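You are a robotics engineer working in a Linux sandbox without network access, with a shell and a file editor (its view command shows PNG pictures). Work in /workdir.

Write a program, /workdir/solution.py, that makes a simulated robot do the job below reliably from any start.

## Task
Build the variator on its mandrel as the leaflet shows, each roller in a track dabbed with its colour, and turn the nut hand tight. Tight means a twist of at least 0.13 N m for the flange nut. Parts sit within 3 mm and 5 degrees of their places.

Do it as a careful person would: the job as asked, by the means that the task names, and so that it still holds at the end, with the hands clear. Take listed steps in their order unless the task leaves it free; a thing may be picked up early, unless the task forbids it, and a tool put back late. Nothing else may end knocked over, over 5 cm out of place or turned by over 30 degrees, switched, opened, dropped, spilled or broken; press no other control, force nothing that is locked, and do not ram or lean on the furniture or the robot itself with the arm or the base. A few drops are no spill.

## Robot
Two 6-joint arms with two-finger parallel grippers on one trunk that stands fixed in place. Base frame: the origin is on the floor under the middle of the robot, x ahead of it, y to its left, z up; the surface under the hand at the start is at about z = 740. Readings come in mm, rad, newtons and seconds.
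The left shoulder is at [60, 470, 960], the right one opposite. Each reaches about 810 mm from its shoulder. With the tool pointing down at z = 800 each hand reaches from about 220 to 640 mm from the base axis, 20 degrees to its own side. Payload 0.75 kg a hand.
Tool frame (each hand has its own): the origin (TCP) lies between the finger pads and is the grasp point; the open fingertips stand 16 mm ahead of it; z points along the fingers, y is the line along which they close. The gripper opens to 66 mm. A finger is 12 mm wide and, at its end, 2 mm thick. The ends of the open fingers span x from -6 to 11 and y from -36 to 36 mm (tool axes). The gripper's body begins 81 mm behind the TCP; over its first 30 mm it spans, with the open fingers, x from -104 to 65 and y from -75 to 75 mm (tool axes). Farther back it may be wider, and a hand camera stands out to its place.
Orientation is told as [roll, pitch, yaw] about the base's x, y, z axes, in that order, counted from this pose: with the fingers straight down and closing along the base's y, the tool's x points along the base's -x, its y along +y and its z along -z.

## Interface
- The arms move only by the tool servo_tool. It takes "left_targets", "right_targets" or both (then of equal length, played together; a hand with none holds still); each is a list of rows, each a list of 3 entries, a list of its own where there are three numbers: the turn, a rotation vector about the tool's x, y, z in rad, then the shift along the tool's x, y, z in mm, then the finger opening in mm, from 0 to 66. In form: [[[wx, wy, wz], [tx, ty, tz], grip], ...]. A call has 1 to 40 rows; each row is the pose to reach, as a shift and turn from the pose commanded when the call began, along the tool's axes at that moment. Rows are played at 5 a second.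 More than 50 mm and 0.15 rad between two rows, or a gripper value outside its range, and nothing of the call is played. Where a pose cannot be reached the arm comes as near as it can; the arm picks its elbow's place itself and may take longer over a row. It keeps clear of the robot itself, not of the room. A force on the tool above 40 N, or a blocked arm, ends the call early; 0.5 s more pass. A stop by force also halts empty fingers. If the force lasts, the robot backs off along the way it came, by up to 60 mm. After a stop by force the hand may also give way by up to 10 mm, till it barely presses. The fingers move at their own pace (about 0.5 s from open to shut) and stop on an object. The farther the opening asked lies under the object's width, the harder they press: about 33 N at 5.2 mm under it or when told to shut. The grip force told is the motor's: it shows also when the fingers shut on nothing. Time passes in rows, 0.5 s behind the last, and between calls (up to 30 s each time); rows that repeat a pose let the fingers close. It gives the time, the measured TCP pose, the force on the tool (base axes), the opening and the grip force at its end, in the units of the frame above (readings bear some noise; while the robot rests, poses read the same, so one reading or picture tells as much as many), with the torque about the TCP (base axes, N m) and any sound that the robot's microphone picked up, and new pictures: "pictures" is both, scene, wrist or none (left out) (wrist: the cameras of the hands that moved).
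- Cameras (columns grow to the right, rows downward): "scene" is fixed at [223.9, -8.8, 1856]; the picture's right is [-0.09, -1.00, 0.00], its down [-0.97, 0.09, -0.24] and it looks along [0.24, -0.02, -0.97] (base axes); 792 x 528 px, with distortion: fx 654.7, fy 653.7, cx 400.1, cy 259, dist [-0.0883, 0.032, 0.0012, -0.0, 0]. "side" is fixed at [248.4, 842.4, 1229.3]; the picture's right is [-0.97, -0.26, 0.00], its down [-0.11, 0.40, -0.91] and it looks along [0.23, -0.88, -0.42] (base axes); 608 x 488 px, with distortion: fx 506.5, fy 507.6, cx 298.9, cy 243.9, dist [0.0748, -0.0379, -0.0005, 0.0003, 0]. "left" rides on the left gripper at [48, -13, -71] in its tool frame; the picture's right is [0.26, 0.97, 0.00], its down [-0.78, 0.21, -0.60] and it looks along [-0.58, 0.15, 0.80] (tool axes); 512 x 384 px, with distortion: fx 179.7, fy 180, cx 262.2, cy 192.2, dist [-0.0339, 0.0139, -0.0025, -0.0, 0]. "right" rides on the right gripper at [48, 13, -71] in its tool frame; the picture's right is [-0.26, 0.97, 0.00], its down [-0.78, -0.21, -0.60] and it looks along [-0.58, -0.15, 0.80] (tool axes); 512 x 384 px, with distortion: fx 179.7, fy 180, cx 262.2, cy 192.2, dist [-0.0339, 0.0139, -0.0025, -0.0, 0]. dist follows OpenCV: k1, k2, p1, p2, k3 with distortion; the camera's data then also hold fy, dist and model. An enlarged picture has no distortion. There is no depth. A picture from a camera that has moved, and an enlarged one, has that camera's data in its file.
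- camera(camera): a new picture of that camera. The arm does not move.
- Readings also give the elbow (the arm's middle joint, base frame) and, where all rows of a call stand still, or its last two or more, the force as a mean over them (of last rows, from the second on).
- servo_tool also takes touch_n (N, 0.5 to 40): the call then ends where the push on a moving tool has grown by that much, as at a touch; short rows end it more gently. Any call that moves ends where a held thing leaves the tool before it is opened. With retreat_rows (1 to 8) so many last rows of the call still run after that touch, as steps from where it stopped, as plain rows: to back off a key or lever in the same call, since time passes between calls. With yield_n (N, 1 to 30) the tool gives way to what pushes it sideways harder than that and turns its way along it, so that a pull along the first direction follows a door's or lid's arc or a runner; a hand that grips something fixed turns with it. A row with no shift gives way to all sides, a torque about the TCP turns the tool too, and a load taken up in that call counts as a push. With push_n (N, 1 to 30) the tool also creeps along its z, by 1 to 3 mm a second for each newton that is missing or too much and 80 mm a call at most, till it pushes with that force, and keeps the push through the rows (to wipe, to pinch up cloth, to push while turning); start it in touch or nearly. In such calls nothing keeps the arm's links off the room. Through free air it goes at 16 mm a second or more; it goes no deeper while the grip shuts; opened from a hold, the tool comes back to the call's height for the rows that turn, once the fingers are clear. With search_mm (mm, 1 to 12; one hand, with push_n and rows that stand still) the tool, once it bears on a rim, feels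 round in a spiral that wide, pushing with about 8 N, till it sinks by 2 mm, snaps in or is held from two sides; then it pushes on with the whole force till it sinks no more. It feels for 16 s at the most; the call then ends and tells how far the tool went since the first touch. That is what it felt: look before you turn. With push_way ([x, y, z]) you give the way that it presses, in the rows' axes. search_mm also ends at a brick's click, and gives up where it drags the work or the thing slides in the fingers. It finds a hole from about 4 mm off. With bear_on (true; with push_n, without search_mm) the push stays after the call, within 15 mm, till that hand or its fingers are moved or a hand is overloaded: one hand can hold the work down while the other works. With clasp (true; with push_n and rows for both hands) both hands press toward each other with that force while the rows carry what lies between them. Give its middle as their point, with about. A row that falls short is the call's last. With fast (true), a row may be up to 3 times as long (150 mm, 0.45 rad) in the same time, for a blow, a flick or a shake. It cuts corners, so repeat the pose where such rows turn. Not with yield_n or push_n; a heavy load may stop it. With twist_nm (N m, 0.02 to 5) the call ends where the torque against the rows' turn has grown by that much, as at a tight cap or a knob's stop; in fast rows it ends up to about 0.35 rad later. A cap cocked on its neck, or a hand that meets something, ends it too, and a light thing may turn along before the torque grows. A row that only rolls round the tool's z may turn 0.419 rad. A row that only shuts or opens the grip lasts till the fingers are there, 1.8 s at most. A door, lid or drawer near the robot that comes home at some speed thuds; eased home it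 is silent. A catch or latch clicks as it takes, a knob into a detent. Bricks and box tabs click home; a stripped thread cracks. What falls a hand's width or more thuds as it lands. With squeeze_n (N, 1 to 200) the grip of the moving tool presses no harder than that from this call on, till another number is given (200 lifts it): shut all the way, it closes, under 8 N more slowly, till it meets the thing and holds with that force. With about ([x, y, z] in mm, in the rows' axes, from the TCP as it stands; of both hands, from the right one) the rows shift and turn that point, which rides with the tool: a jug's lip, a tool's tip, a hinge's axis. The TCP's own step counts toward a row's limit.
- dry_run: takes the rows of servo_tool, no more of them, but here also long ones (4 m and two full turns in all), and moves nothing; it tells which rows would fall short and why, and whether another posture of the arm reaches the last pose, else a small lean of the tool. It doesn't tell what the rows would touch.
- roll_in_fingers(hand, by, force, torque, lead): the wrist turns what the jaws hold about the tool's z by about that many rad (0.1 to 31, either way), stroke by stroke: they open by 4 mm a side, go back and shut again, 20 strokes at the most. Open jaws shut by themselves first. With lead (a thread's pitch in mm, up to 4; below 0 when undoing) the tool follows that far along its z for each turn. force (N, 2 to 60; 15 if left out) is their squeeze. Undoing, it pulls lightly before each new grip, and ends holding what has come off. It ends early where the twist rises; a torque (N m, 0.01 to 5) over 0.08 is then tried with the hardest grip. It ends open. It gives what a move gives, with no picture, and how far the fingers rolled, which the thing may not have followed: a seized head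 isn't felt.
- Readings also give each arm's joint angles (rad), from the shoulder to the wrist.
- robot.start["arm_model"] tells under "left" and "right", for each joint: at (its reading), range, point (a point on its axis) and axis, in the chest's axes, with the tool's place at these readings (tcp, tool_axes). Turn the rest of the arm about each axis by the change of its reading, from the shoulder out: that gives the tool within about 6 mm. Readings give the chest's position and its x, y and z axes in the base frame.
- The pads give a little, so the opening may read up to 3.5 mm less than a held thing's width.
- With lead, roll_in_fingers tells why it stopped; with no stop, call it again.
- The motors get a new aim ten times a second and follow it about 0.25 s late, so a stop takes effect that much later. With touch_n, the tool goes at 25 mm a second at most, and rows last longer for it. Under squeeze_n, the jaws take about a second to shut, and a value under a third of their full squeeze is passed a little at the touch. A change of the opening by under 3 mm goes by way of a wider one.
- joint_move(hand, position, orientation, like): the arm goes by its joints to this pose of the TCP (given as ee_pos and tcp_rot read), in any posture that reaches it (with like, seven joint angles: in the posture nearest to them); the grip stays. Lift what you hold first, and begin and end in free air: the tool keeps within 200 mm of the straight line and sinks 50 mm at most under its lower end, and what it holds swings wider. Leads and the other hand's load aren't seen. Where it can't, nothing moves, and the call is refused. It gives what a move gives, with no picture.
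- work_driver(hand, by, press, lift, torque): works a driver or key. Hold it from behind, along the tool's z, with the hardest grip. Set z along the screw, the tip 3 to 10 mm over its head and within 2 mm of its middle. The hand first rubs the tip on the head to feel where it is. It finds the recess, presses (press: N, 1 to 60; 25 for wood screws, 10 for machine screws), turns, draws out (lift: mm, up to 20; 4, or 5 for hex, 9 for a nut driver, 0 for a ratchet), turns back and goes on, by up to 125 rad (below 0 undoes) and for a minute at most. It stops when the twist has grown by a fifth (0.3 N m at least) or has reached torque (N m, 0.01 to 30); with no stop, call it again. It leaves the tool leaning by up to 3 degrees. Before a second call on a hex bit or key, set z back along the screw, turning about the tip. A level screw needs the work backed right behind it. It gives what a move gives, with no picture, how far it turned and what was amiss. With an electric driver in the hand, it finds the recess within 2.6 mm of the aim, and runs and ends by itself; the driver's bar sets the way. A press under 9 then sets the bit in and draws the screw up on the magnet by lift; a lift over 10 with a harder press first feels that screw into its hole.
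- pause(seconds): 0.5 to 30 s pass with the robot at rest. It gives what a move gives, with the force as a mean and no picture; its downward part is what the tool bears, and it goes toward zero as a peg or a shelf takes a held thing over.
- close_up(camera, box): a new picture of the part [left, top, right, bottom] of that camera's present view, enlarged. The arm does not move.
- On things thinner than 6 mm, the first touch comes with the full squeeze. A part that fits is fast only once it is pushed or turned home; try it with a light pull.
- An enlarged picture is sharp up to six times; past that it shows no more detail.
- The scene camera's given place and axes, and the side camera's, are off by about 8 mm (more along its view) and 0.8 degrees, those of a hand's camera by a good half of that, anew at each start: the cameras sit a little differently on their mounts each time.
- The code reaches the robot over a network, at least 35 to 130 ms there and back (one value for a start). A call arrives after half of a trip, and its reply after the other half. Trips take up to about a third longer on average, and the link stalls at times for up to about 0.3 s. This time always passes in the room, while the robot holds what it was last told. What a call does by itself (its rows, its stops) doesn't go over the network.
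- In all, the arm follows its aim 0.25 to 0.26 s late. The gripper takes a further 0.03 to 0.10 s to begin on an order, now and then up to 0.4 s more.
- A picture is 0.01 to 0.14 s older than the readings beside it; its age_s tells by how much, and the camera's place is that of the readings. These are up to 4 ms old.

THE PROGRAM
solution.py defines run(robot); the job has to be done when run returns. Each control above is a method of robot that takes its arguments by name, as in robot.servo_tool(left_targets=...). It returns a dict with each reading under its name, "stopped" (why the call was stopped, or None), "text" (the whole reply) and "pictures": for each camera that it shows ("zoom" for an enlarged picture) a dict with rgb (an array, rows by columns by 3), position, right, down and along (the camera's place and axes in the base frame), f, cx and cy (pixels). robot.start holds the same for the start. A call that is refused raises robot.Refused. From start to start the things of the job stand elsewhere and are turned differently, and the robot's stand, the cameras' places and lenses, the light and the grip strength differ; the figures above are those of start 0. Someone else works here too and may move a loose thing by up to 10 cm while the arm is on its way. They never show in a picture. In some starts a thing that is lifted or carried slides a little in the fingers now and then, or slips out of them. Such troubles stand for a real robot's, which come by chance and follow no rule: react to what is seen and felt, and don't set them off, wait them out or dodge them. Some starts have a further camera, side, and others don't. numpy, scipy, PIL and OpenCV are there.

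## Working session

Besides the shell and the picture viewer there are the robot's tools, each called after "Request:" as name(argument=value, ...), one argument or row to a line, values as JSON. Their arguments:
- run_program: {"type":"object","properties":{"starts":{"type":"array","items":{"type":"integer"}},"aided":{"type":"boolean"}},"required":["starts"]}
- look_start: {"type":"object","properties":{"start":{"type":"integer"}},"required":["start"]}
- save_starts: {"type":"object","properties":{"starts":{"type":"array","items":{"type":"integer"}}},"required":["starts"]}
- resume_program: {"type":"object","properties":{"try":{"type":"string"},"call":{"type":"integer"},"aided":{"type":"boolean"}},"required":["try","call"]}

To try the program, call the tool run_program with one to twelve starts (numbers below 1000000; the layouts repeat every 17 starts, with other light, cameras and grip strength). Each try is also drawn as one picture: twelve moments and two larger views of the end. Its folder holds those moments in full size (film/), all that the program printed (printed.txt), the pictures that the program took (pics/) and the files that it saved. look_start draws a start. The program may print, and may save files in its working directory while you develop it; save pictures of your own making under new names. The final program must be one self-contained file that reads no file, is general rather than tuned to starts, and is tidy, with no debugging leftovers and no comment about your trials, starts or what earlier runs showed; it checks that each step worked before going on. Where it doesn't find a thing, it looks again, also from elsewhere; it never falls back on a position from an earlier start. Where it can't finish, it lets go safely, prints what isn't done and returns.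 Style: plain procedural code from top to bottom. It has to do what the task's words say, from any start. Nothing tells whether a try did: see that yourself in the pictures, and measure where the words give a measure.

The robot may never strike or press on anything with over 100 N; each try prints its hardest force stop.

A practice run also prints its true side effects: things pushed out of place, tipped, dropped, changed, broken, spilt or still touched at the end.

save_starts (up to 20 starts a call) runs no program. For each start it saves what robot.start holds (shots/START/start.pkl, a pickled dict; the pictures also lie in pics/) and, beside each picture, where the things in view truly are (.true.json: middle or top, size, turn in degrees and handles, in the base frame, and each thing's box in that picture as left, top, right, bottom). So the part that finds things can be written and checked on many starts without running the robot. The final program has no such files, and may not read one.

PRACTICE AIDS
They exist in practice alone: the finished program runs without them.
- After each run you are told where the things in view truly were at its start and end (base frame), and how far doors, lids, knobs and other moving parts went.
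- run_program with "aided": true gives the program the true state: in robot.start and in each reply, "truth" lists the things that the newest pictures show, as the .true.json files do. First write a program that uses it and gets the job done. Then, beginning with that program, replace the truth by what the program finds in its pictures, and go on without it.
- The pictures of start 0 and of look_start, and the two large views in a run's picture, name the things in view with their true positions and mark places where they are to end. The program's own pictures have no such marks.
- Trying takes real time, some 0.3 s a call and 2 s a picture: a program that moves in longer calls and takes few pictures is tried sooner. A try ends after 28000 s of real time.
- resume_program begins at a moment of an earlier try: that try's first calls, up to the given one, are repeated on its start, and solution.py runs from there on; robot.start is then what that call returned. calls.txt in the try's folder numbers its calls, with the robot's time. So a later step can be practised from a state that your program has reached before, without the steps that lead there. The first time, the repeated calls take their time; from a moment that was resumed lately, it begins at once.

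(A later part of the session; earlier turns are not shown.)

```bash
cd /workdir/dev; ls; wc -l *.py
```

```text
a_base.py
b_shape.py
c_fit.py
d_arm.py
e_parts.py
e_world.py
f_calib.py
g_move.py
g_survey.py
h_find.py
h_plan.py
i_do.py
j_job.py
k_run.py
z_log.py
    87 a_base.py
    97 b_shape.py
   193 c_fit.py
    85 d_arm.py
   112 e_parts.py
   120 e_world.py
   132 f_calib.py
   182 g_move.py
   135 g_survey.py
   175 h_find.py
   230 h_plan.py
   285 i_do.py
   192 j_job.py
    20 k_run.py
    76 z_log.py
  2121 total
```

```bash
cd /workdir/dev; cat a_base.py b_shape.py c_fit.py
```

```text
import numpy as np
import cv2
from scipy.optimize import lsq_linear
from scipy.spatial.transform import Rotation

cv2.setNumThreads(1)
UP = np.array([0.0, 0.0, 1.0])
DOWN = np.diag([-1.0, 1.0, -1.0])
TABLE = 740.0
HANDS = ("left", "right")
SHOULDER = {"left": np.array([60.0, 470.0, 960.0]), "right": np.array([60.0, -470.0, 960.0])}
SIGN = {"left": np.array([-1, 1, 1, -1, 1, -1]), "right": np.ones(6)}
UPPER, CRANK, FORE, HAND = 305.85, 0.19595, 300.0, 199.75
W = {}


def rz(a):
    c, s = np.cos(a), np.sin(a)
    o = 0 * c
    return np.moveaxis(np.array([[c, -s, o], [s, c, o], [o, o, o + 1]]), (0, 1), (-2, -1))


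def ry(a):
    c, s = np.cos(a), np.sin(a)
    o = 0 * c
    return np.moveaxis(np.array([[c, o, s], [o, o + 1, o], [-s, o, c]]), (0, 1), (-2, -1))


def turn(v):
    return cv2.Rodrigues(np.array(v, float))[0]


def rotvec(R):
    return Rotation.from_matrix(R).as_rotvec()


def pose(p=(0, 0, 0), R=np.eye(3)):
    p, R = np.asarray(p, float), np.asarray(R, float)
    T = np.zeros(np.broadcast_shapes(p.shape[:-1], R.shape[:-2]) + (4, 4))
    T[..., :3, :3], T[..., :3, 3], T[..., 3, 3] = R, p, 1
    return T


def inv(T):
    R = np.swapaxes(T[..., :3, :3], -1, -2)
    return pose(-(R @ T[..., :3, 3:])[..., 0], R)


def apply(T, X):
    return np.asarray(X, float) @ T[:3, :3].T + T[:3, 3]


def shifted(T, d):
    return pose(T[..., :3, 3] + d, T[..., :3, :3])


def unit(v):
    return v / (np.linalg.norm(v, axis=-1, keepdims=True) + 1e-12)


def wrap(a, period=2 * np.pi):
    return (a + period / 2) % period - period / 2


def tool_axes(yaw, tilt):
    """Fingers down, turned by yaw, their tips then swung by tilt away from the hand camera."""
    return rz(yaw) @ ry(-tilt) @ DOWN


def forward(h, q):
    A = rz(q[..., 0])
    B = A @ ry(q[..., 1] + q[..., 2])
    R = B @ rz(q[..., 3]) @ ry(q[..., 4]) @ rz(q[..., 5])
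    p = SHOULDER[h] + UPPER * (A @ ry(q[..., 1] + CRANK))[..., 2] + FORE * B[..., 2] + HAND * R[..., 2]
    return pose(p, R)


def inverse(h, T):
    """Joint angles for tool poses; a pose out of reach gives a straight elbow."""
    w = T[..., :3, 3] - HAND * T[..., :3, 2] - SHOULDER[h]
    r = np.hypot(w[..., 0], w[..., 1])
    bend = np.arccos(np.clip((r * r + w[..., 2] ** 2 - UPPER ** 2 - FORE ** 2) / (2 * UPPER * FORE), -1, 1))
    q0 = np.arctan2(w[..., 1], w[..., 0])
    q1 = np.arctan2(r, w[..., 2]) - np.arctan2(FORE * np.sin(bend), UPPER + FORE * np.cos(bend)) - CRANK
    M = np.swapaxes(rz(q0) @ ry(q1 + bend + CRANK), -1, -2) @ T[..., :3, :3]
    return np.stack([q0, q1, bend + CRANK, np.arctan2(M[..., 1, 2], M[..., 0, 2]),
                     np.arccos(np.clip(M[..., 2, 2], -1, 1)), np.arctan2(M[..., 2, 1], -M[..., 2, 0])], -1)


# ---------------------------------------------------------------- shapes

BLOCK_EDGES = np.array([(0, 1), (1, 2), (2, 3), (3, 0), (4, 5), (5, 6), (6, 7), (7, 4), (0, 4), (1, 5), (2, 6), (3, 7)])
BLOCK_FACES = np.array([(0, 1, 2), (4, 5, 6), (0, 1, 5), (1, 2, 6), (2, 3, 7), (3, 0, 4)])


def block(x0, x1, y0, y1, z0, z1, yaw=0.0):
    """The eight corners of a box, lower four first, turned about z."""
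    return np.array([(x, y, z) for z in (z0, z1) for x, y in ((x0, y0), (x1, y0), (x1, y1), (x0, y1))], float) @ rz(yaw).T


def outline(points, closed=True):
    points = np.array(points, float)
    return [(points[k - 1], points[k]) for k in range(0 if closed else 1, len(points))]


def shape(tubes=(), blocks=(), circles=(), sides=(), lines=(), step=1.0):
    """A solid (tubes and convex blocks) with points along the edges that show in a picture.

    tubes: inner radius, outer radius, z0, z1[, x, y]; circles: radius, z[, x, y[, first and last angle]];
    sides: radius, z0, z1[, x, y] of round walls, whose outlines depend on the view; lines: pairs of points."""
    X, D, S = [np.zeros((0, 3))], [np.zeros((0, 3))], [np.zeros((0, 4))]
    for c in circles:
        r, z, x, y, a0, a1 = tuple(c) + (0, 0, 0, 0, 0, 2 * np.pi)[len(c):]
        n = max(6, round((a1 - a0) * round(r) / step))
        a = a0 + (a1 - a0) * (np.arange(n) + 0.5) / n
        X.append(np.stack([x + r * np.cos(a), y + r * np.sin(a), z + 0 * a], 1))
        D.append(np.stack([-np.sin(a), np.cos(a), 0 * a], 1))
    for a, b in lines:
        a, b = np.array(a, float), np.array(b, float)
        n = max(1, round(round(np.linalg.norm(b - a)) / step))
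        X.append(a + np.outer((np.arange(n) + 0.5) / n, b - a))
        D.append(np.tile(unit(b - a), (n, 1)))
    for s in sides:
        r, z0, z1, x, y = (tuple(s) + (0, 0))[:5]
        n = max(1, round(round(z1 - z0) / step))
        S += [[(x, y, z0 + (z1 - z0) * (k + 0.5) / n, r * sign) for k in range(n) for sign in (-1, 1)]]
    corners = np.array(blocks, float).reshape(-1, 8, 3)
    F = corners[:, BLOCK_FACES]
    normal = unit(np.cross(F[:, :, 1] - F[:, :, 0], F[:, :, 2] - F[:, :, 0]))
    normal *= np.sign(((F[:, :, 0] - corners.mean(1)[:, None]) * normal).sum(2))[..., None]
    tubes = np.array([(tuple(t) + (0, 0))[:6] for t in tubes], float).reshape(-1, 6)
    a = np.arange(24) * np.pi / 12
    hull = np.vstack([corners.reshape(-1, 3)] + [np.stack([x + r * np.cos(a), y + r * np.sin(a), z + 0 * a], 1)
                                                 for _, r, z0, z1, x, y in tubes for z in (z0, z1)])
    middle = (hull.min(0) + hull.max(0)) / 2
    return dict(X=np.vstack(X), D=np.vstack(D), step=step, sides=np.vstack(S), tubes=tubes, normal=normal,
                offset=(normal * F[:, :, 0]).sum(2), hull=hull, middle=middle, half=hull.max(0) - middle,
                radius=np.linalg.norm(hull - middle, axis=1).max())


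def distance(m, X):
    """How far points lie outside a shape (below zero inside), in the shape's frame."""
    d = np.full(len(X), 1e3)
    for r0, r1, z0, z1, x, y in m["tubes"]:
        r = np.hypot(X[:, 0] - x, X[:, 1] - y)
        a = np.maximum(r - r1, r0 - r) if r0 else r - r1
        b = np.maximum(z0 - X[:, 2], X[:, 2] - z1)
        d = np.minimum(d, np.where((a > 0) & (b > 0), np.hypot(a, b), np.maximum(a, b)))
    for normal, offset in zip(m["normal"], m["offset"]):
        d = np.minimum(d, (normal @ X.T - offset[:, None]).max(0))
    return d


def hidden(m, X, eye, shrink=0.15):
    """Which points the shape hides from the eye, both given in the shape's frame."""
    V = unit(eye - X) + 1e-9
    far = np.linalg.norm(eye - X, axis=1)
    out = np.zeros(len(X), bool)
    a = V[:, 0] ** 2 + V[:, 1] ** 2
    for r0, r1, z0, z1, x, y in m["tubes"]:
        px, py = X[:, 0] - x, X[:, 1] - y
        mid = -(px * V[:, 0] + py * V[:, 1]) / a
        miss = (px + mid * V[:, 0]) ** 2 + (py + mid * V[:, 1]) ** 2
        outer = np.sqrt(np.maximum((r1 - shrink) ** 2 - miss, 0) / a)
        inner = np.sqrt(np.maximum((r0 + shrink) ** 2 * (r0 > 0) - miss, 0) / a)
        ta, tb = (z0 + shrink - X[:, 2]) / V[:, 2], (z1 - shrink - X[:, 2]) / V[:, 2]
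        t0 = np.maximum(np.maximum(np.minimum(ta, tb), mid - outer), 0)
        t1 = np.minimum(np.minimum(np.maximum(ta, tb), mid + outer), far)
        out |= (t1 > t0) & ((t0 < mid - inner) | (t1 > mid + inner))
    if len(m["normal"]):
        rate = m["normal"] @ V.T
        t = (m["offset"][..., None] - shrink - m["normal"] @ X.T) / rate
        t0 = np.where(rate < 0, t, 0).max(1).clip(0)
        out |= (np.minimum(np.where(rate > 0, t, 1e9).min(1), far) > t0).any(0)
    return out


def edge_points(m, eye):
    """All edge points of a shape with their directions, the outlines of its round walls included."""
    s = m["sides"]
    v = eye[:2] - s[:, :2]
    a = np.arctan2(v[:, 1], v[:, 0]) + np.sign(s[:, 3]) * np.arccos(np.minimum(np.abs(s[:, 3]) / np.hypot(*v.T), 1))
    walls = s[:, :3] + np.abs(s[:, 3:]) * np.stack([np.cos(a), np.sin(a), 0 * a], 1)
    return np.vstack([m["X"], walls]), np.vstack([m["D"], np.tile(UP, (len(s), 1))])


# ---------------------------------------------------------------- fitting shapes to pictures

WAYS = rz(np.arange(8) * np.pi / 8)[:, :2, 0].T


def make_view(picture, T):
    soft = cv2.GaussianBlur(picture["rgb"].astype(np.float32), (0, 0), 0.9)
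    grain = np.median(np.linalg.norm(soft[::4, 2::4] - soft[::4, :-2:4], axis=2)) * 0.45 + 0.15
    return dict(rgb=(soft * 64).astype(np.uint16), grain=grain, T=T, f=picture["f"], fingers=[],
                c=np.array([picture["cx"], picture["cy"]]), size=np.array(soft.shape[1::-1]))


def project(v, X):
    Y = apply(inv(v["T"]), X)
    return v["c"] + v["f"] * Y[..., :2] / np.maximum(Y[..., 2:], 1.0), Y[..., 2]


def ray(v, u):
    u = np.asarray(u, float)
    return unit(np.concatenate([(u - v["c"]) / v["f"], np.ones(u.shape[:-1] + (1,))], -1)) @ v["T"][:3, :3].T


def on_level(v, u, z):
    d = ray(v, u)
    return v["T"][:3, 3] + d * (z - v["T"][2, 3]) / np.minimum(d[..., 2:], -1e-3)


def in_sight(v, X, others):
    """Which points lie in the picture and are hidden neither by the fingers nor by the other shapes."""
    u, depth = project(v, X)
    ok = (depth > 10) & (u > 3).all(1) & (u < v["size"] - 4).all(1)
    eye = v["T"][:3, 3]
    for m, T, shrink in v["fingers"] + [(m, T, 0.15) for m, T in others]:
        to_shape = inv(T)
        d, e = X[ok] - eye, apply(T, m["middle"]) - eye
        along = np.clip(d @ e / (d * d).sum(1), 0, 1)
        k = np.flatnonzero(ok)[np.linalg.norm(d * along[:, None] - e, axis=1) < m["radius"] - shrink]
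        if len(k):
            ok[k] = ~hidden(m, apply(to_shape, X[k]), apply(to_shape, eye), shrink)
    return ok


def seen_edges(v, m, T, others=()):
    """The edge points of a shape that a view shows, fewer of them where an edge is foreshortened."""
    eye = apply(inv(T), v["T"][:3, 3])
    X, D = edge_points(m, eye)
    length = np.sqrt(np.maximum(1 - (unit(X - eye) * D).sum(1) ** 2, 0))
    ok = np.diff(np.floor(np.cumsum(np.minimum(1.15 * length, 1))), prepend=0) > 0
    ok[ok] = in_sight(v, apply(T, X[ok]), [(m, T)] + list(others))
    if "explained" in v:
        ok[ok] = v["explained"][tuple(project(v, apply(T, X[ok]))[0].round().astype(int).T[::-1])] == 0
    return X[ok], D[ok]


def without_edges_of(v, solids):
    """The view, with the edges of known things ruled out as evidence for another."""
    explained = np.zeros(v["size"][::-1], np.uint8)
    for n, (m, T) in enumerate(solids):
        X, D = seen_edges(v, m, T, solids[:n] + solids[n + 1:])
        ends = project(v, apply(T, np.stack([X - 0.6 * m["step"] * D, X + 0.6 * m["step"] * D], 1)))[0]
        if len(X):
            cv2.polylines(explained, list(ends.round().astype(np.int32)), False, 1, int(1 + v["f"] / np.linalg.norm(apply(T, X[0]) - v["T"][:3, 3])))
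    return dict(v, explained=explained)


def edge_lines(v, X, D):
    """Where edge points fall in the picture, and the normals of their edges there."""
    u, depth = project(v, X)
    t = unit(project(v, X + 0.1 * D)[0] - u)
    return u, np.stack([-t[:, 1], t[:, 0]], 1), depth


def sample(v, u):
    u = u.astype(np.float32)
    return cv2.remap(v["rgb"], u[..., 0], u[..., 1], cv2.INTER_LINEAR, borderMode=cv2.BORDER_REPLICATE) / np.float32(64)


def match_edges(v, u, n, sigma):
    """For each edge point, the likeliest edge of the picture along its normal: its offset and its weight."""
    reach = int(2.5 * sigma + 3)
    s = np.arange(-reach, reach + 1.0)
    at, side = u[:, None] + s[:, None] * n[:, None], n[:, None, ::-1] * [1, -1]
    left, right = sample(v, at + side), sample(v, at - side)
    across = left + right + sample(v, at)
    g = np.sqrt(((across[:, 2:] - across[:, :-2]) ** 2).sum(2)) / 6
    astray = np.sqrt(((left - right)[:, 1:-1] ** 2).sum(2)) / 2
    s = s[1:-1]
    a, b, c = g[:, :-2], g[:, 1:-1], g[:, 2:]
    peak = (b >= a) & (b > c) & (astray[:, 1:-1] < 0.6 * b)
    offset = s[1:-1] + np.clip(0.5 * (a - c) / np.minimum(a - 2 * b + c, -1e-6), -0.5, 0.5)
    weight = peak * b * b / (b * b + (5 * v["grain"]) ** 2) * np.exp(-0.5 * (offset / sigma) ** 2)
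    k = np.arange(len(u)), weight.argmax(1)
    return offset[k], weight[k]


def edge_jacobian(v, X, u, n, depth, pivot):
    """How the edges move along their normals when the shape shifts or turns about the pivot."""
    w = (u - v["c"]) / v["f"]
    g = np.column_stack([n, -(n * w).sum(1)]) * (v["f"] / depth)[:, None] @ v["T"][:3, :3].T
    return np.hstack([g, np.cross(X - pivot, g)])


def nudge(T, d, pivot):
    R = turn(d[3:])
    return pose(pivot + d[:3] + R @ (T[:3, 3] - pivot), R @ T[:3, :3])


def spread(xy, z, tilt, yaw):
    """The weights of a belief about a pose, from its spreads in mm and degrees."""
    return np.diag(1 / np.r_[xy, xy, z, np.radians([tilt, tilt, yaw])] ** 2)


def fit(views, m, T, belief, others=(), sigmas=(4, 2.5, 1.6, 1.1, 1.0), expected=None):
    """Moves a shape till its edges lie on those of the pictures.

    Gives the pose, the share of its edges that were found (less if these all run one way), how many were in sight,
    and the weights of the result."""
    expected = T if expected is None else expected
    score, count, H = 0.0, 0, np.zeros((6, 6))
    for k, sigma in enumerate(sigmas):
        if k % 2 == 0:
            seen = [seen_edges(v, m, T, others) for v in views]
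        count = sum(len(X) for X, _ in seen)
        if count < 8:
            return T, 0.0, count, H
        for _ in range(2):
            pivot = apply(T, m["middle"])
            H, b, score = np.zeros((6, 6)), np.zeros(6), 0.0
            for v, (X, D) in zip(views, seen):
                if len(X):
                    X = apply(T, X)
                    u, n, depth = edge_lines(v, X, D @ T[:3, :3].T)
                    offset, weight = match_edges(v, u, n, sigma)
                    J = edge_jacobian(v, X, u, n, depth, pivot)
                    ways = (n @ WAYS) ** 2
                    score += (weight.sum() + len(X) * ((weight @ ways + 2 * weight.mean()) / (ways.sum(0) + 2)).min()) / count / 2
                    weight = weight * min(1, 60 / len(X)) / (0.25 * sigma ** 2 + (0.06 * v["f"] / depth) ** 2)
                    H += J.T * weight @ J
                    b += J.T * weight @ offset
            back = np.r_[apply(expected, m["middle"]) - pivot, cv2.Rodrigues(expected[:3, :3] @ T[:3, :3].T)[0][:, 0]]
            T = nudge(T, np.linalg.solve(H + belief, b + belief @ back), pivot)
    return T, score, count, H


def edge_maps(v, shrink):
    """How strongly the picture, made smaller, shows an edge near each pixel, for each of eight directions."""
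    if ("maps", shrink) not in v:
        small = cv2.resize(v["rgb"], None, fx=1 / shrink, fy=1 / shrink, interpolation=cv2.INTER_AREA) / np.float32(64)
        gx, gy = cv2.Sobel(small, -1, 1, 0, scale=0.125), cv2.Sobel(small, -1, 0, 1, scale=0.125)
        xx, yy, xy = (gx * gx).sum(2), (gy * gy).sum(2), (gx * gy).sum(2)
        power = xx + yy + 1e-6
        floor = (5 * v["grain"] * np.sqrt(shrink)) ** 2
        strength = power / (power + floor + 0.35 * cv2.dilate(power, np.ones((5, 5))))
        maps = []
        for a in np.arange(8) * np.pi / 4:
            agree = np.maximum(((xx - yy) * np.float32(np.cos(a)) + 2 * xy * np.float32(np.sin(a))) / power, 0)
            near = cv2.GaussianBlur(strength * agree ** 2, (0, 0), 0.7)
            maps.append(near - 0.6 * cv2.blur(near, (9, 9)))
        v["maps", shrink] = np.array(maps)
    return v["maps", shrink]


def search(v, m, guesses, reach, others=(), shrink=2, most=120):
    """Slides each guessed pose up to reach mm across the picture; gives (score, pose), best first."""
    found = []
    maps = edge_maps(v, shrink)
    for T in guesses:
        X, D = seen_edges(v, m, T, others)
        if len(X) < 8:
            continue
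        k = np.linspace(0, len(X) - 1, min(most, len(X))).astype(int)
        u, n, depth = edge_lines(v, apply(T, X[k]), D[k] @ T[:3, :3].T)
        r = int(min(reach * v["f"] / np.median(depth) / shrink, 90)) + 1
        if ("padded", shrink, r) not in v:
            v["padded", shrink, r] = np.pad(maps, ((0, 0), (r + 1, r + 1), (r + 1, r + 1)))
        padded = v["padded", shrink, r]
        total = np.zeros((2 * r + 1, 2 * r + 1), np.float32)
        way = np.round(np.arctan2(n[:, 1], n[:, 0]) * 8 / np.pi).astype(int) % 8
        for w, (x, y) in zip(way, np.round((u + 0.5) / shrink - 0.5).astype(int) + 1):
            total += padded[w, y:y + 2 * r + 1, x:x + 2 * r + 1]
        y, x = np.unravel_index(total.argmax(), total.shape)
        middle = apply(T, m["middle"])
        to = project(v, middle)[0] + np.array([x - r, y - r]) * shrink
        found.append((total[y, x] / len(k), shifted(T, slide(v, middle, to))))
    return sorted(found, key=lambda f: -f[0])


def slide(v, X, u):
    """The shift that brings a point to a pixel: level where the view is steep enough, else across the view."""
    d, eye = ray(v, u), v["T"][:3, 3]
    return (on_level(v, u, X[2]) if d[2] < -0.35 else eye + d * np.linalg.norm(X - eye)) - X
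```

```bash
cd /workdir/dev; cat e_parts.py e_world.py d_arm.py
```

```text
# ---------------------------------------------------------------- the parts, in mm, each standing on its origin

THIRD = 2 * np.pi / 3
TRACKS = np.pi / 6 + np.arange(6) * np.pi / 3
DAB = np.array([45.96, 0.0, 25.15])


def mandrel_shape():
    base = block(-75, 75, -65, 65, 2.9, 14.9)
    cone = [(0, r, 49, 62.9 - 0.214 * r) for r in (15, 22, 30, 40, 50)]
    return shape(tubes=[(0, 59.16, 47.86, 50.29), (0, 48, 26, 48), (0, 7, 52, 123.9), (0, 5.6, 122, 136.6)] + cone, blocks=[base],
                 lines=base[BLOCK_EDGES], circles=[(59.16, 50.29), (59.16, 47.86), (7, 60.7), (4.8, 137.5)],
                 sides=[(7, 62, 122), (5.87, 126, 136)], step=2)


def pulley_shape():
    blocks = [block(42.6, 52.9, -1.9, 1.9, 15, 45.3, k * THIRD) for k in range(3)]
    lines = [e for b in blocks for e in b[BLOCK_EDGES[[4, 5, 6, 7, 8, 11]]]]
    a = np.arange(12) * np.pi / 6
    dab = DAB + 4.68 * np.stack([0.736 * np.cos(a), np.sin(a), 0.677 * np.cos(a)], 1)
    for yaw in TRACKS:
        walls = [block(18.2, 49, 7.7 * s, 9.9 * s, 8, 22.2, yaw) for s in (-1, 1)]
        stop = block(16.2, 20.4, -7.5, 7.5, 8, 22.2, yaw)
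        ramp = block(34.2, 51.9, -7.5, 7.5, 8, 14.0, yaw)
        ramp[[5, 6], 2] = 30.3
        blocks += walls + [stop, ramp]
        lines += outline(dab @ rz(yaw).T) + list(stop[BLOCK_EDGES[[5]]]) + list(ramp[BLOCK_EDGES[[4, 5, 6]]])
        lines += [e for b in walls for e in b[BLOCK_EDGES[[4, 6]]]]
    return shape(tubes=[(52.1, 55.4, 12, 36.26), (40, 59, 11, 13.7), (12.35, 16.45, 0, 33.3), (16, 40, 6, 13.7)], blocks=blocks, lines=lines,
                 circles=[(52.1, 36.26), (55.4, 36.26), (59, 11), (59, 13.7), (55.4, 13.7), (12.35, 33.3), (16.45, 33.3)],
                 sides=[(55.4, 14, 36), (16.45, 22, 33)], step=2)


def plate_shape():
    gap = np.arcsin(6.66 / 50)
    a = np.linspace(gap, THIRD - gap, 7)
    outer = 50 * np.stack([np.cos(a), np.sin(a)], 1)
    inner = np.vstack([[36, 6.66], 0.72 * outer[1:-1], rz(THIRD)[:2, :2] @ [36, -6.66]])
    blocks, lines, circles = [], [], [(14.92, 18), (14.92, 10.24), (8.08, 18)]
    for k in range(3):
        R = rz(k * THIRD).T
        blocks += [np.array([(*u, z) for z in (0, 2.5) for u in (inner[i], outer[i], outer[i + 1], inner[i + 1])]) @ R for i in range(6)]
        for z in (0.1, 2.5):
            lines += outline(np.array([(49.55, 6.66, z), (38.87, 6.66, z), (38.87, -6.66, z), (49.55, -6.66, z)]) @ R, False)
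            circles.append((50, z, 0, 0, k * THIRD + gap, (k + 1) * THIRD - gap))
    return shape(tubes=[(7.3, 14.92, 10, 18), (28, 38.87, 0, 2.5), (20, 29, 2, 5), (14, 22, 4, 7.5), (12, 17, 7, 9.5)],
                 blocks=blocks, lines=lines, circles=circles, sides=[(14.92, 10.5, 17.5)], step=1.5)


def ring_shape(bore, radius, height):
    return shape(tubes=[(bore, radius, 0, height)], circles=[(r, z) for r in (bore, radius) for z in (0, height)], step=1.2)


def boss_shape():
    return shape(tubes=[(7.35, 12, 0.9, 45.1), (8.2, 11.2, 0, 46)], sides=[(12, 1, 45)], step=1.2,
                 circles=[(r, 23 + s * z) for s in (-1, 1) for r, z in ((12.04, 22.1), (7.35, 22.1), (11.2, 23), (8.2, 23))])


def gear_shape():
    tooth = np.array([(19.05, -1.9), (21, -0.9), (21, 0.9), (19.05, 1.9)])
    lines = [e for k in range(22) for e in outline(np.insert(tooth, 2, 6.45, 1) @ rz(k * np.pi / 11).T, False)]
    return shape(tubes=[(7.4, 20, 0.5, 6.4), (8.2, 18.6, 0, 7)], lines=lines, circles=[(7.4, 6.2), (8.2, 7), (7.4, 0.8)], step=1.5)


def nut_shape():
    corners = [9.815 * rz(np.pi / 6 + k * np.pi / 3)[:, 0] for k in range(6)]
    low, high = np.add(corners, 2.6 * UP), np.add(corners, 12.3 * UP)
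    return shape(tubes=[(6.4, 11.5, 0, 2), (6.4, 7.8, 12, 12.9)], blocks=[block(6.4, 8.5, -4.9, 4.9, 2, 12.3, k * np.pi / 3) for k in range(6)],
                 circles=[(11.5, 0), (11.5, 2), (6.4, 12.9), (6.4, 0)], lines=outline(high) + list(zip(low, high)))


def roller_shape():
    return shape(tubes=[(3.41, 9, -6.3, 6.3), (3.41, 8.3, -7, 7)], sides=[(9, -6, 6)],
                 circles=[(r, s * z) for s in (-1, 1) for r, z in ((8.3, 7), (6.42, 7), (3.41, 7))])


def slider_shape():
    blocks, lines = [], []
    for back, half, z0, z1 in ((-4.43, 6, 0, 7.45), (-6.4, 9, 7.45, 15)):
        rim = np.array([(back, -half), (6.5, -half), (6.5, -2.65), (-2.1, -2.65), (-2.1, 2.65), (6.5, 2.65), (6.5, half), (back, half)])
        low, high = np.insert(rim, 2, z0, 1), np.insert(rim, 2, z1, 1)
        lines += list(zip(low, high)) + (outline(high) + outline(low[[5, 6, 7, 0, 1, 2]], False) if z0 else outline(low))
        blocks += [block(back, -2.1, -half, half, z0, z1), block(back, 6.5, 2.65, half, z0, z1), block(back, 6.5, -half, -2.65, z0, z1)]
    return shape(blocks=blocks, lines=lines)


def finger_corners(width, length):
    return [np.array([(x, side * (width / 2 + y), 15.19 - s) for s in (0, length) for x, y in (
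        (-1.26 - 0.369 * s, 0.105 * s - 0.09), (8.74 + 0.192 * s, 0.105 * s - 0.09),
        (8.74 + 0.192 * s, 1.65 + 0.456 * s), (-1.26 - 0.369 * s, 1.65 + 0.456 * s))]) for side in (-1, 1)]


def fingers_shape(width):
    lines = [e for b in finger_corners(width, 38) for e in b[BLOCK_EDGES[[0, 1, 2, 3, 8, 9, 10]]]]
    return shape(blocks=finger_corners(width, 85), lines=lines, step=1.5)


def board_shape(pegs):
    top = block(-140, 140, -110, 110, 0, 9)
    return shape(tubes=[(0, r, 9, z, x, y) for x, y, r, z in pegs], blocks=[top], lines=top[BLOCK_EDGES[4:8]], step=4)


def leaflet_shape():
    solid = block(0, 190, -209, 209, 0, 290)
    solid[[4, 7], 0] = 150
    return shape(blocks=[solid], step=3, lines=outline([(14, -210, 22), (0, -210, 2), (0, 210, 2), (14, 210, 22)], False))


def robot_shape():
    return shape(blocks=[block(-150, 195, -650, 650, 780, 845)], tubes=[(0, 90, 840, 1010, 60, y) for y in (-470, 470)])


# ---------------------------------------------------------------- how each kind of part lies, is held and is seated

def grips(width, point, inset, tilts, axes=np.eye(3), corner=True, cost=0.0):
    """Grips that close along the y of the axes, on a point that lies inset mm from the edges of the fingertips."""
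    out = []
    for tilt in np.radians(tilts):
        pad = np.array([3.74 + corner * (5 - inset) * np.clip(tilt / 0.26, -1, 1), 0, 15.19 - inset])
        R = axes @ tool_axes(0, tilt)
        out.append(dict(G=pose(point - R @ pad, R), width=width, pad=pad, cost=cost))
    return out


def kind(name, m, seat, mouth, holds, rests=((np.eye(3), [0]),), spins=24, flips=False, tips=(), leans=0):
    """seat, mouth: its heights on the mandrel when home and where it starts to enter; rests: the turns on which it can lie,
    each with the yaws that look different; tips: how far off level it may be let go; leans: how far off level it may lie."""
    same = pose(R=rz(np.arange(spins) * 2 * np.pi / spins))
    if flips:
        same = np.concatenate([same, same @ pose(2 * m["middle"], np.diag([1, -1, -1]))])
    return dict(name=name, shape=m, seat=seat, mouth=mouth, grips=[dict(g, G=S @ g["G"]) for g in holds for S in same],
                rests=rests, same=same, tips=np.radians(tips), leans=np.radians(leans))


def hub_grips(width, height, inset):
    return [g for yaw in np.radians(np.arange(0, 120, 15)) for g in grips(width, [0, 0, height], inset, TILTS, rz(yaw))]


def thin_grips(radius, height):
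    return grips(2 * radius, [0, 0, height / 2], 3, TILTS) + grips(2 * radius, [0, 0, height - 0.4], 1.1, TILTS, cost=3)


TILTS = (-30, -15, 0, 15, 23, 30, 37, 44, 51, 58)
LEVEL, QUARTER = np.eye(3), np.pi / 2
ALONG_Y = np.array([[-1.0, 0, 0], [0, 0, 1], [0, 1, 0]])
SHIM = kind("copper shim", ring_shape(7.95, 16.5, 2), 60.7, 137.5, thin_grips(16.5, 2))
BOSS = kind("boss", boss_shape(), 62.7, 137.5, grips(24, [0, 0, 32], 4.5, TILTS + (-60, -52, -45, 90)),
            [(LEVEL, [0]), (ALONG_Y, range(0, 180, 10))], flips=True, tips=[8])
RING = kind("red ring", ring_shape(12.63, 16.5, 3.5), 62.7, 108.7, thin_grips(16.5, 3.5))
PULLEY = kind("sliding pulley face", pulley_shape(), 66.2, 108.7, hub_grips(32.9, 28.8, 3.5), [(LEVEL, range(0, 120, 8))], spins=3, leans=15)
ROLLER = kind("roller", roller_shape(), 89.2, 96.5,
              grips(14, [0, 0, 0], -1, [0], ALONG_Y, False) + grips(18, [0, 0, 0], 3, (-45, 45), cost=3),
              [(ALONG_Y, range(0, 180, 15)), (LEVEL, [0])], flips=True)
PLATE = kind("ramp plate", plate_shape(), 98.7, 127.3, hub_grips(29.84, 15.2, 3), [(LEVEL, range(0, 120, 8))], spins=3, leans=8)
SLIDER = kind("nylon slider", slider_shape(), 93.75, 111.5,
              [g for yaw, width, cost in ((0, 18, 0), (2, 18, 0), (1, 12.9, 1), (3, 12.9, 1))
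               for height, tilts in ((11.4, range(-150, 151, 15)), (8.7, range(120, 241, 15)))
               for g in grips(width, [0, 0, height], 3, tilts, rz(yaw * QUARTER), False, cost)],
              [(R, range(0, 360, 15)) for R in (LEVEL, ry(np.pi), ry(QUARTER), ry(-QUARTER), ALONG_Y, ALONG_Y @ rz(np.pi))], spins=1, tips=[12])
GEAR = kind("starter gear", gear_shape(), 116.7, 137.5, grips(41.7, [0, 0, 4.8], 3, TILTS), [(LEVEL, (0, 4, 8, 12))], spins=22)
WASHER = kind("washer", ring_shape(6.8, 12.5, 2.5), 123.7, 137.5, thin_grips(12.5, 2.5))
NUT = kind("flange nut", nut_shape(), 136.9, 140,
           grips(17, [0, 0, 8.3], 3.5, TILTS + (-135, -45, 135, 180), rz(QUARTER))
           + grips(19.4, [0, 0, 8.3], 3.5, (-105, -90, -75, -60, 60, 75, 90, 105), corner=False, cost=2),
           [(LEVEL, range(0, 60, 10)), (ry(np.radians(107)), range(0, 360, 15)), (ry(np.pi), range(0, 60, 10))], spins=6, tips=[20, 35])
KINDS = [SHIM, BOSS, RING, PULLEY, ROLLER, PLATE, SLIDER, GEAR, WASHER, NUT]
RIM_GRIPS = [g for a in np.radians(np.arange(0, 360, 15)) for side in (-QUARTER, QUARTER)
             for g in grips(3.3, rz(a) @ [53.75, 0, 33.6], 2.5, TILTS, rz(a + side))]

SPANNER_GRIPS = [g for a in np.radians(np.arange(0, 360, 10)) for g in grips(17, [0, 0, 8.3], 3.5, TILTS, rz(a))]

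# Where the boards keep their parts, in the boards' frames.
STANDS = dict(left=[(SHIM, pose([-100, 70, 17])), (RING, pose([-100, -70, 17.2]))],
              right=[(GEAR, pose([45.2, -68, 15])), (WASHER, pose([106, -68, 16.5]))]
              + [(ROLLER, pose([x, y, 18], ALONG_Y)) for x in (-104.6, -59.6) for y in (70.1, 22.1, -25.9)])
# The boards' pegs and pockets: x, y, radius and the height of the top.
PEGS = dict(left=[(-100, 70, 11, 17), (-100, -70, 14, 17), (-100, 0, 5.7, 21), (-30, 75.5, 5, 15), (30, -25, 11, 23)],
            right=[(45.2, -68, 12, 15), (106, -68, 9, 16), (42, 42, 6, 29), (-105, -76, 14, 14), (-60, -76, 14, 14), (-15, -76, 14, 14)]
            + [(x, y, 11, 12) for x in (-104.6, -59.6) for y in (70.1, 22.1, -25.9)])

# A thing whose place is not known has no pose T.
MANDREL = dict(shape=mandrel_shape(), T=None)
LEAFLET = dict(shape=leaflet_shape(), T=None)
BOARDS = {h: dict(shape=board_shape(PEGS[h]), T=None) for h in HANDS}
PARTS = [dict(kind=k, shape=k["shape"], T=None, colour=None, seated=False, last=None, goal=None)
         for k, count in zip(KINDS, (1, 1, 1, 1, 6, 1, 3, 1, 1, 1)) for _ in range(count)]
THINGS = [dict(shape=robot_shape(), T=np.eye(4)), MANDREL, LEAFLET, *BOARDS.values(), *PARTS]


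def is_any(thing, *things):
    return any(thing is t for t in things)


def parts_of(k):
    return [p for p in PARTS if p["kind"] is k]


def middle_of(thing):
    return apply(thing["T"], thing["shape"]["middle"])


def others(*but):
    """The shapes and poses of all known things but these."""
    return [(t["shape"], t["T"]) for t in THINGS if t["T"] is not None and not is_any(t, *but)]


def gaps(X, solids, most=25.0, floor=True):
    """How far each point lies from the solids and the table, up to most."""
    d = np.minimum(X[:, 2] - TABLE, most) if floor else np.full(len(X), float(most))
    for m, T in solids:
        Y = (X - T[:3, 3]) @ T[:3, :3]
        near = np.flatnonzero((np.abs(Y - m["middle"]) < m["half"] + most).all(1))
        if len(near):
            d[near] = np.minimum(d[near], distance(m, Y[near]))
    return d


def ground(X):
    """The height of the table or board under each point."""
    z = np.full(len(X), TABLE)
    for board in BOARDS.values():
        if board["T"] is not None:
            z[(np.abs(apply(inv(board["T"]), X)[:, :2]) < [140, 110]).all(1)] = TABLE + 9
    return z


def resting(m, R, X):
    """The pose of a shape, turned by R, that lies on the ground with its middle over X."""
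    points = (m["hull"] - m["middle"]) @ R.T + [X[0], X[1], 0]
    return pose([X[0], X[1], (ground(points) - points[:, 2]).max()] - R @ m["middle"], R)


# ---------------------------------------------------------------- moving the arms

# q: the joints as read; lead: how far their aims lie ahead of them; way: how each last turned.
ARM = {h: dict(way=np.zeros(6), lead=np.zeros(6), grip=66.0, held=None) for h in HANDS}
JOINT_STEP = np.array([0.1, 0.09, 0.11, 0.14, 0.14, 0.2])
STILL = np.array([1e-4, 1e-4, 2e-4, 4e-4, 4e-4, 2e-3])


class Setback(Exception):
    """A step did not go as planned."""


def take_in(reply):
    for h in HANDS:
        if h + "_ee_pos" in reply:
            R = Rotation.from_euler("xyz", reply[h + "_tcp_rot"]).as_matrix() @ DOWN
            ARM[h].update(q=inverse(h, pose(reply[h + "_ee_pos"], R)), width=reply[h + "_width"])
    return reply


def lag(q, way):
    """How far the joints' aims have to lead them, against weight and friction, when they turn the given ways."""
    load = (0.9 * UPPER * np.sin(q[1] + CRANK) + 0.5 * FORE * np.sin(q[1] + q[2])) / 400 - 0.9
    return (np.array([0, -22 - 18 * load, -11.5 - 12 * load, 0, 0, 0]) + way * np.array([4, 13.8 + 9 * load, 7, 2.7, 1.8, 4.3])) / 1000


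def steps_between(h, q0, q1, stride, pace=1.0):
    T0, T1 = forward(h, np.array([q0, q1]))
    swing = np.arccos(np.clip((np.trace(T0[:3, :3].T @ T1[:3, :3]) - 1) / 2, -1, 1))
    return int(np.ceil(max(1e-6, np.linalg.norm(T1[:3, 3] - T0[:3, 3]) / stride, swing / 0.14 / pace, (np.abs(q1 - q0) / JOINT_STEP).max() / pace)))


def play(h, aims, **options):
    """Sends joint aims as rows of the servo; steps that are too long are split."""
    arm = ARM[h]
    origin = last = arm["q"] + arm["lead"]
    rows, todo = [], list(aims)
    while todo:
        if steps_between(h, last, todo[0], 48) > 1:
            todo.insert(0, (last + todo[0]) / 2)
        else:
            last = todo.pop(0)
            rows.append(last)
    for k in range(0, len(rows), 40):
        steps = inv(forward(h, origin)) @ forward(h, np.array(rows[k:k + 40]))
        targets = [[rotvec(D[:3, :3]).tolist(), D[:3, 3].tolist(), float(arm["grip"])] for D in steps]
        reply = take_in(W["robot"].servo_tool(**{h + "_targets": targets}, **options))
        origin = rows[k:k + 40][-1]
        if reply["stopped"]:
            arm["way"], arm["lead"] = np.zeros(6), np.zeros(6)
            return reply
    arm["lead"] = np.clip(origin - arm["q"], lag(arm["q"], -1), lag(arm["q"], 1))
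    return reply


def follow(h, path, stride=35, pace=0.9, **options):
    """Leads the joints through a path of readings."""
    arm = ARM[h]
    aims, last, lead, moving = [], arm["q"], arm["lead"], False
    for q in path:
        moving = np.abs(q - last) > STILL
        arm["way"] = np.where(moving, np.sign(q - last), arm["way"])
        n = steps_between(h, last, q, stride, pace)
        for k in range(1, n + 1):
            at = last + (q - last) * moving * k / n
            lead = np.where(moving, lag(at, arm["way"]), lead)
            aims.append(at + lead)
        last = at
    before = arm["q"]
    reply = play(h, aims + aims[-1:], **options)
    if not reply["stopped"]:
        driven = moving & ((len(path) > 1) | ((arm["q"] - before) * arm["way"] > 4 * STILL))
        arm["lead"] = np.where(driven, lag(arm["q"], arm["way"]), arm["lead"])
    return reply


def stay(h, rows, **options):
    return play(h, [ARM[h]["q"] + ARM[h]["lead"]] * rows, **options)


def set_fingers(h, opening):
    ARM[h]["grip"] = float(np.clip(opening, 0, 66))
    return stay(h, 3)
```

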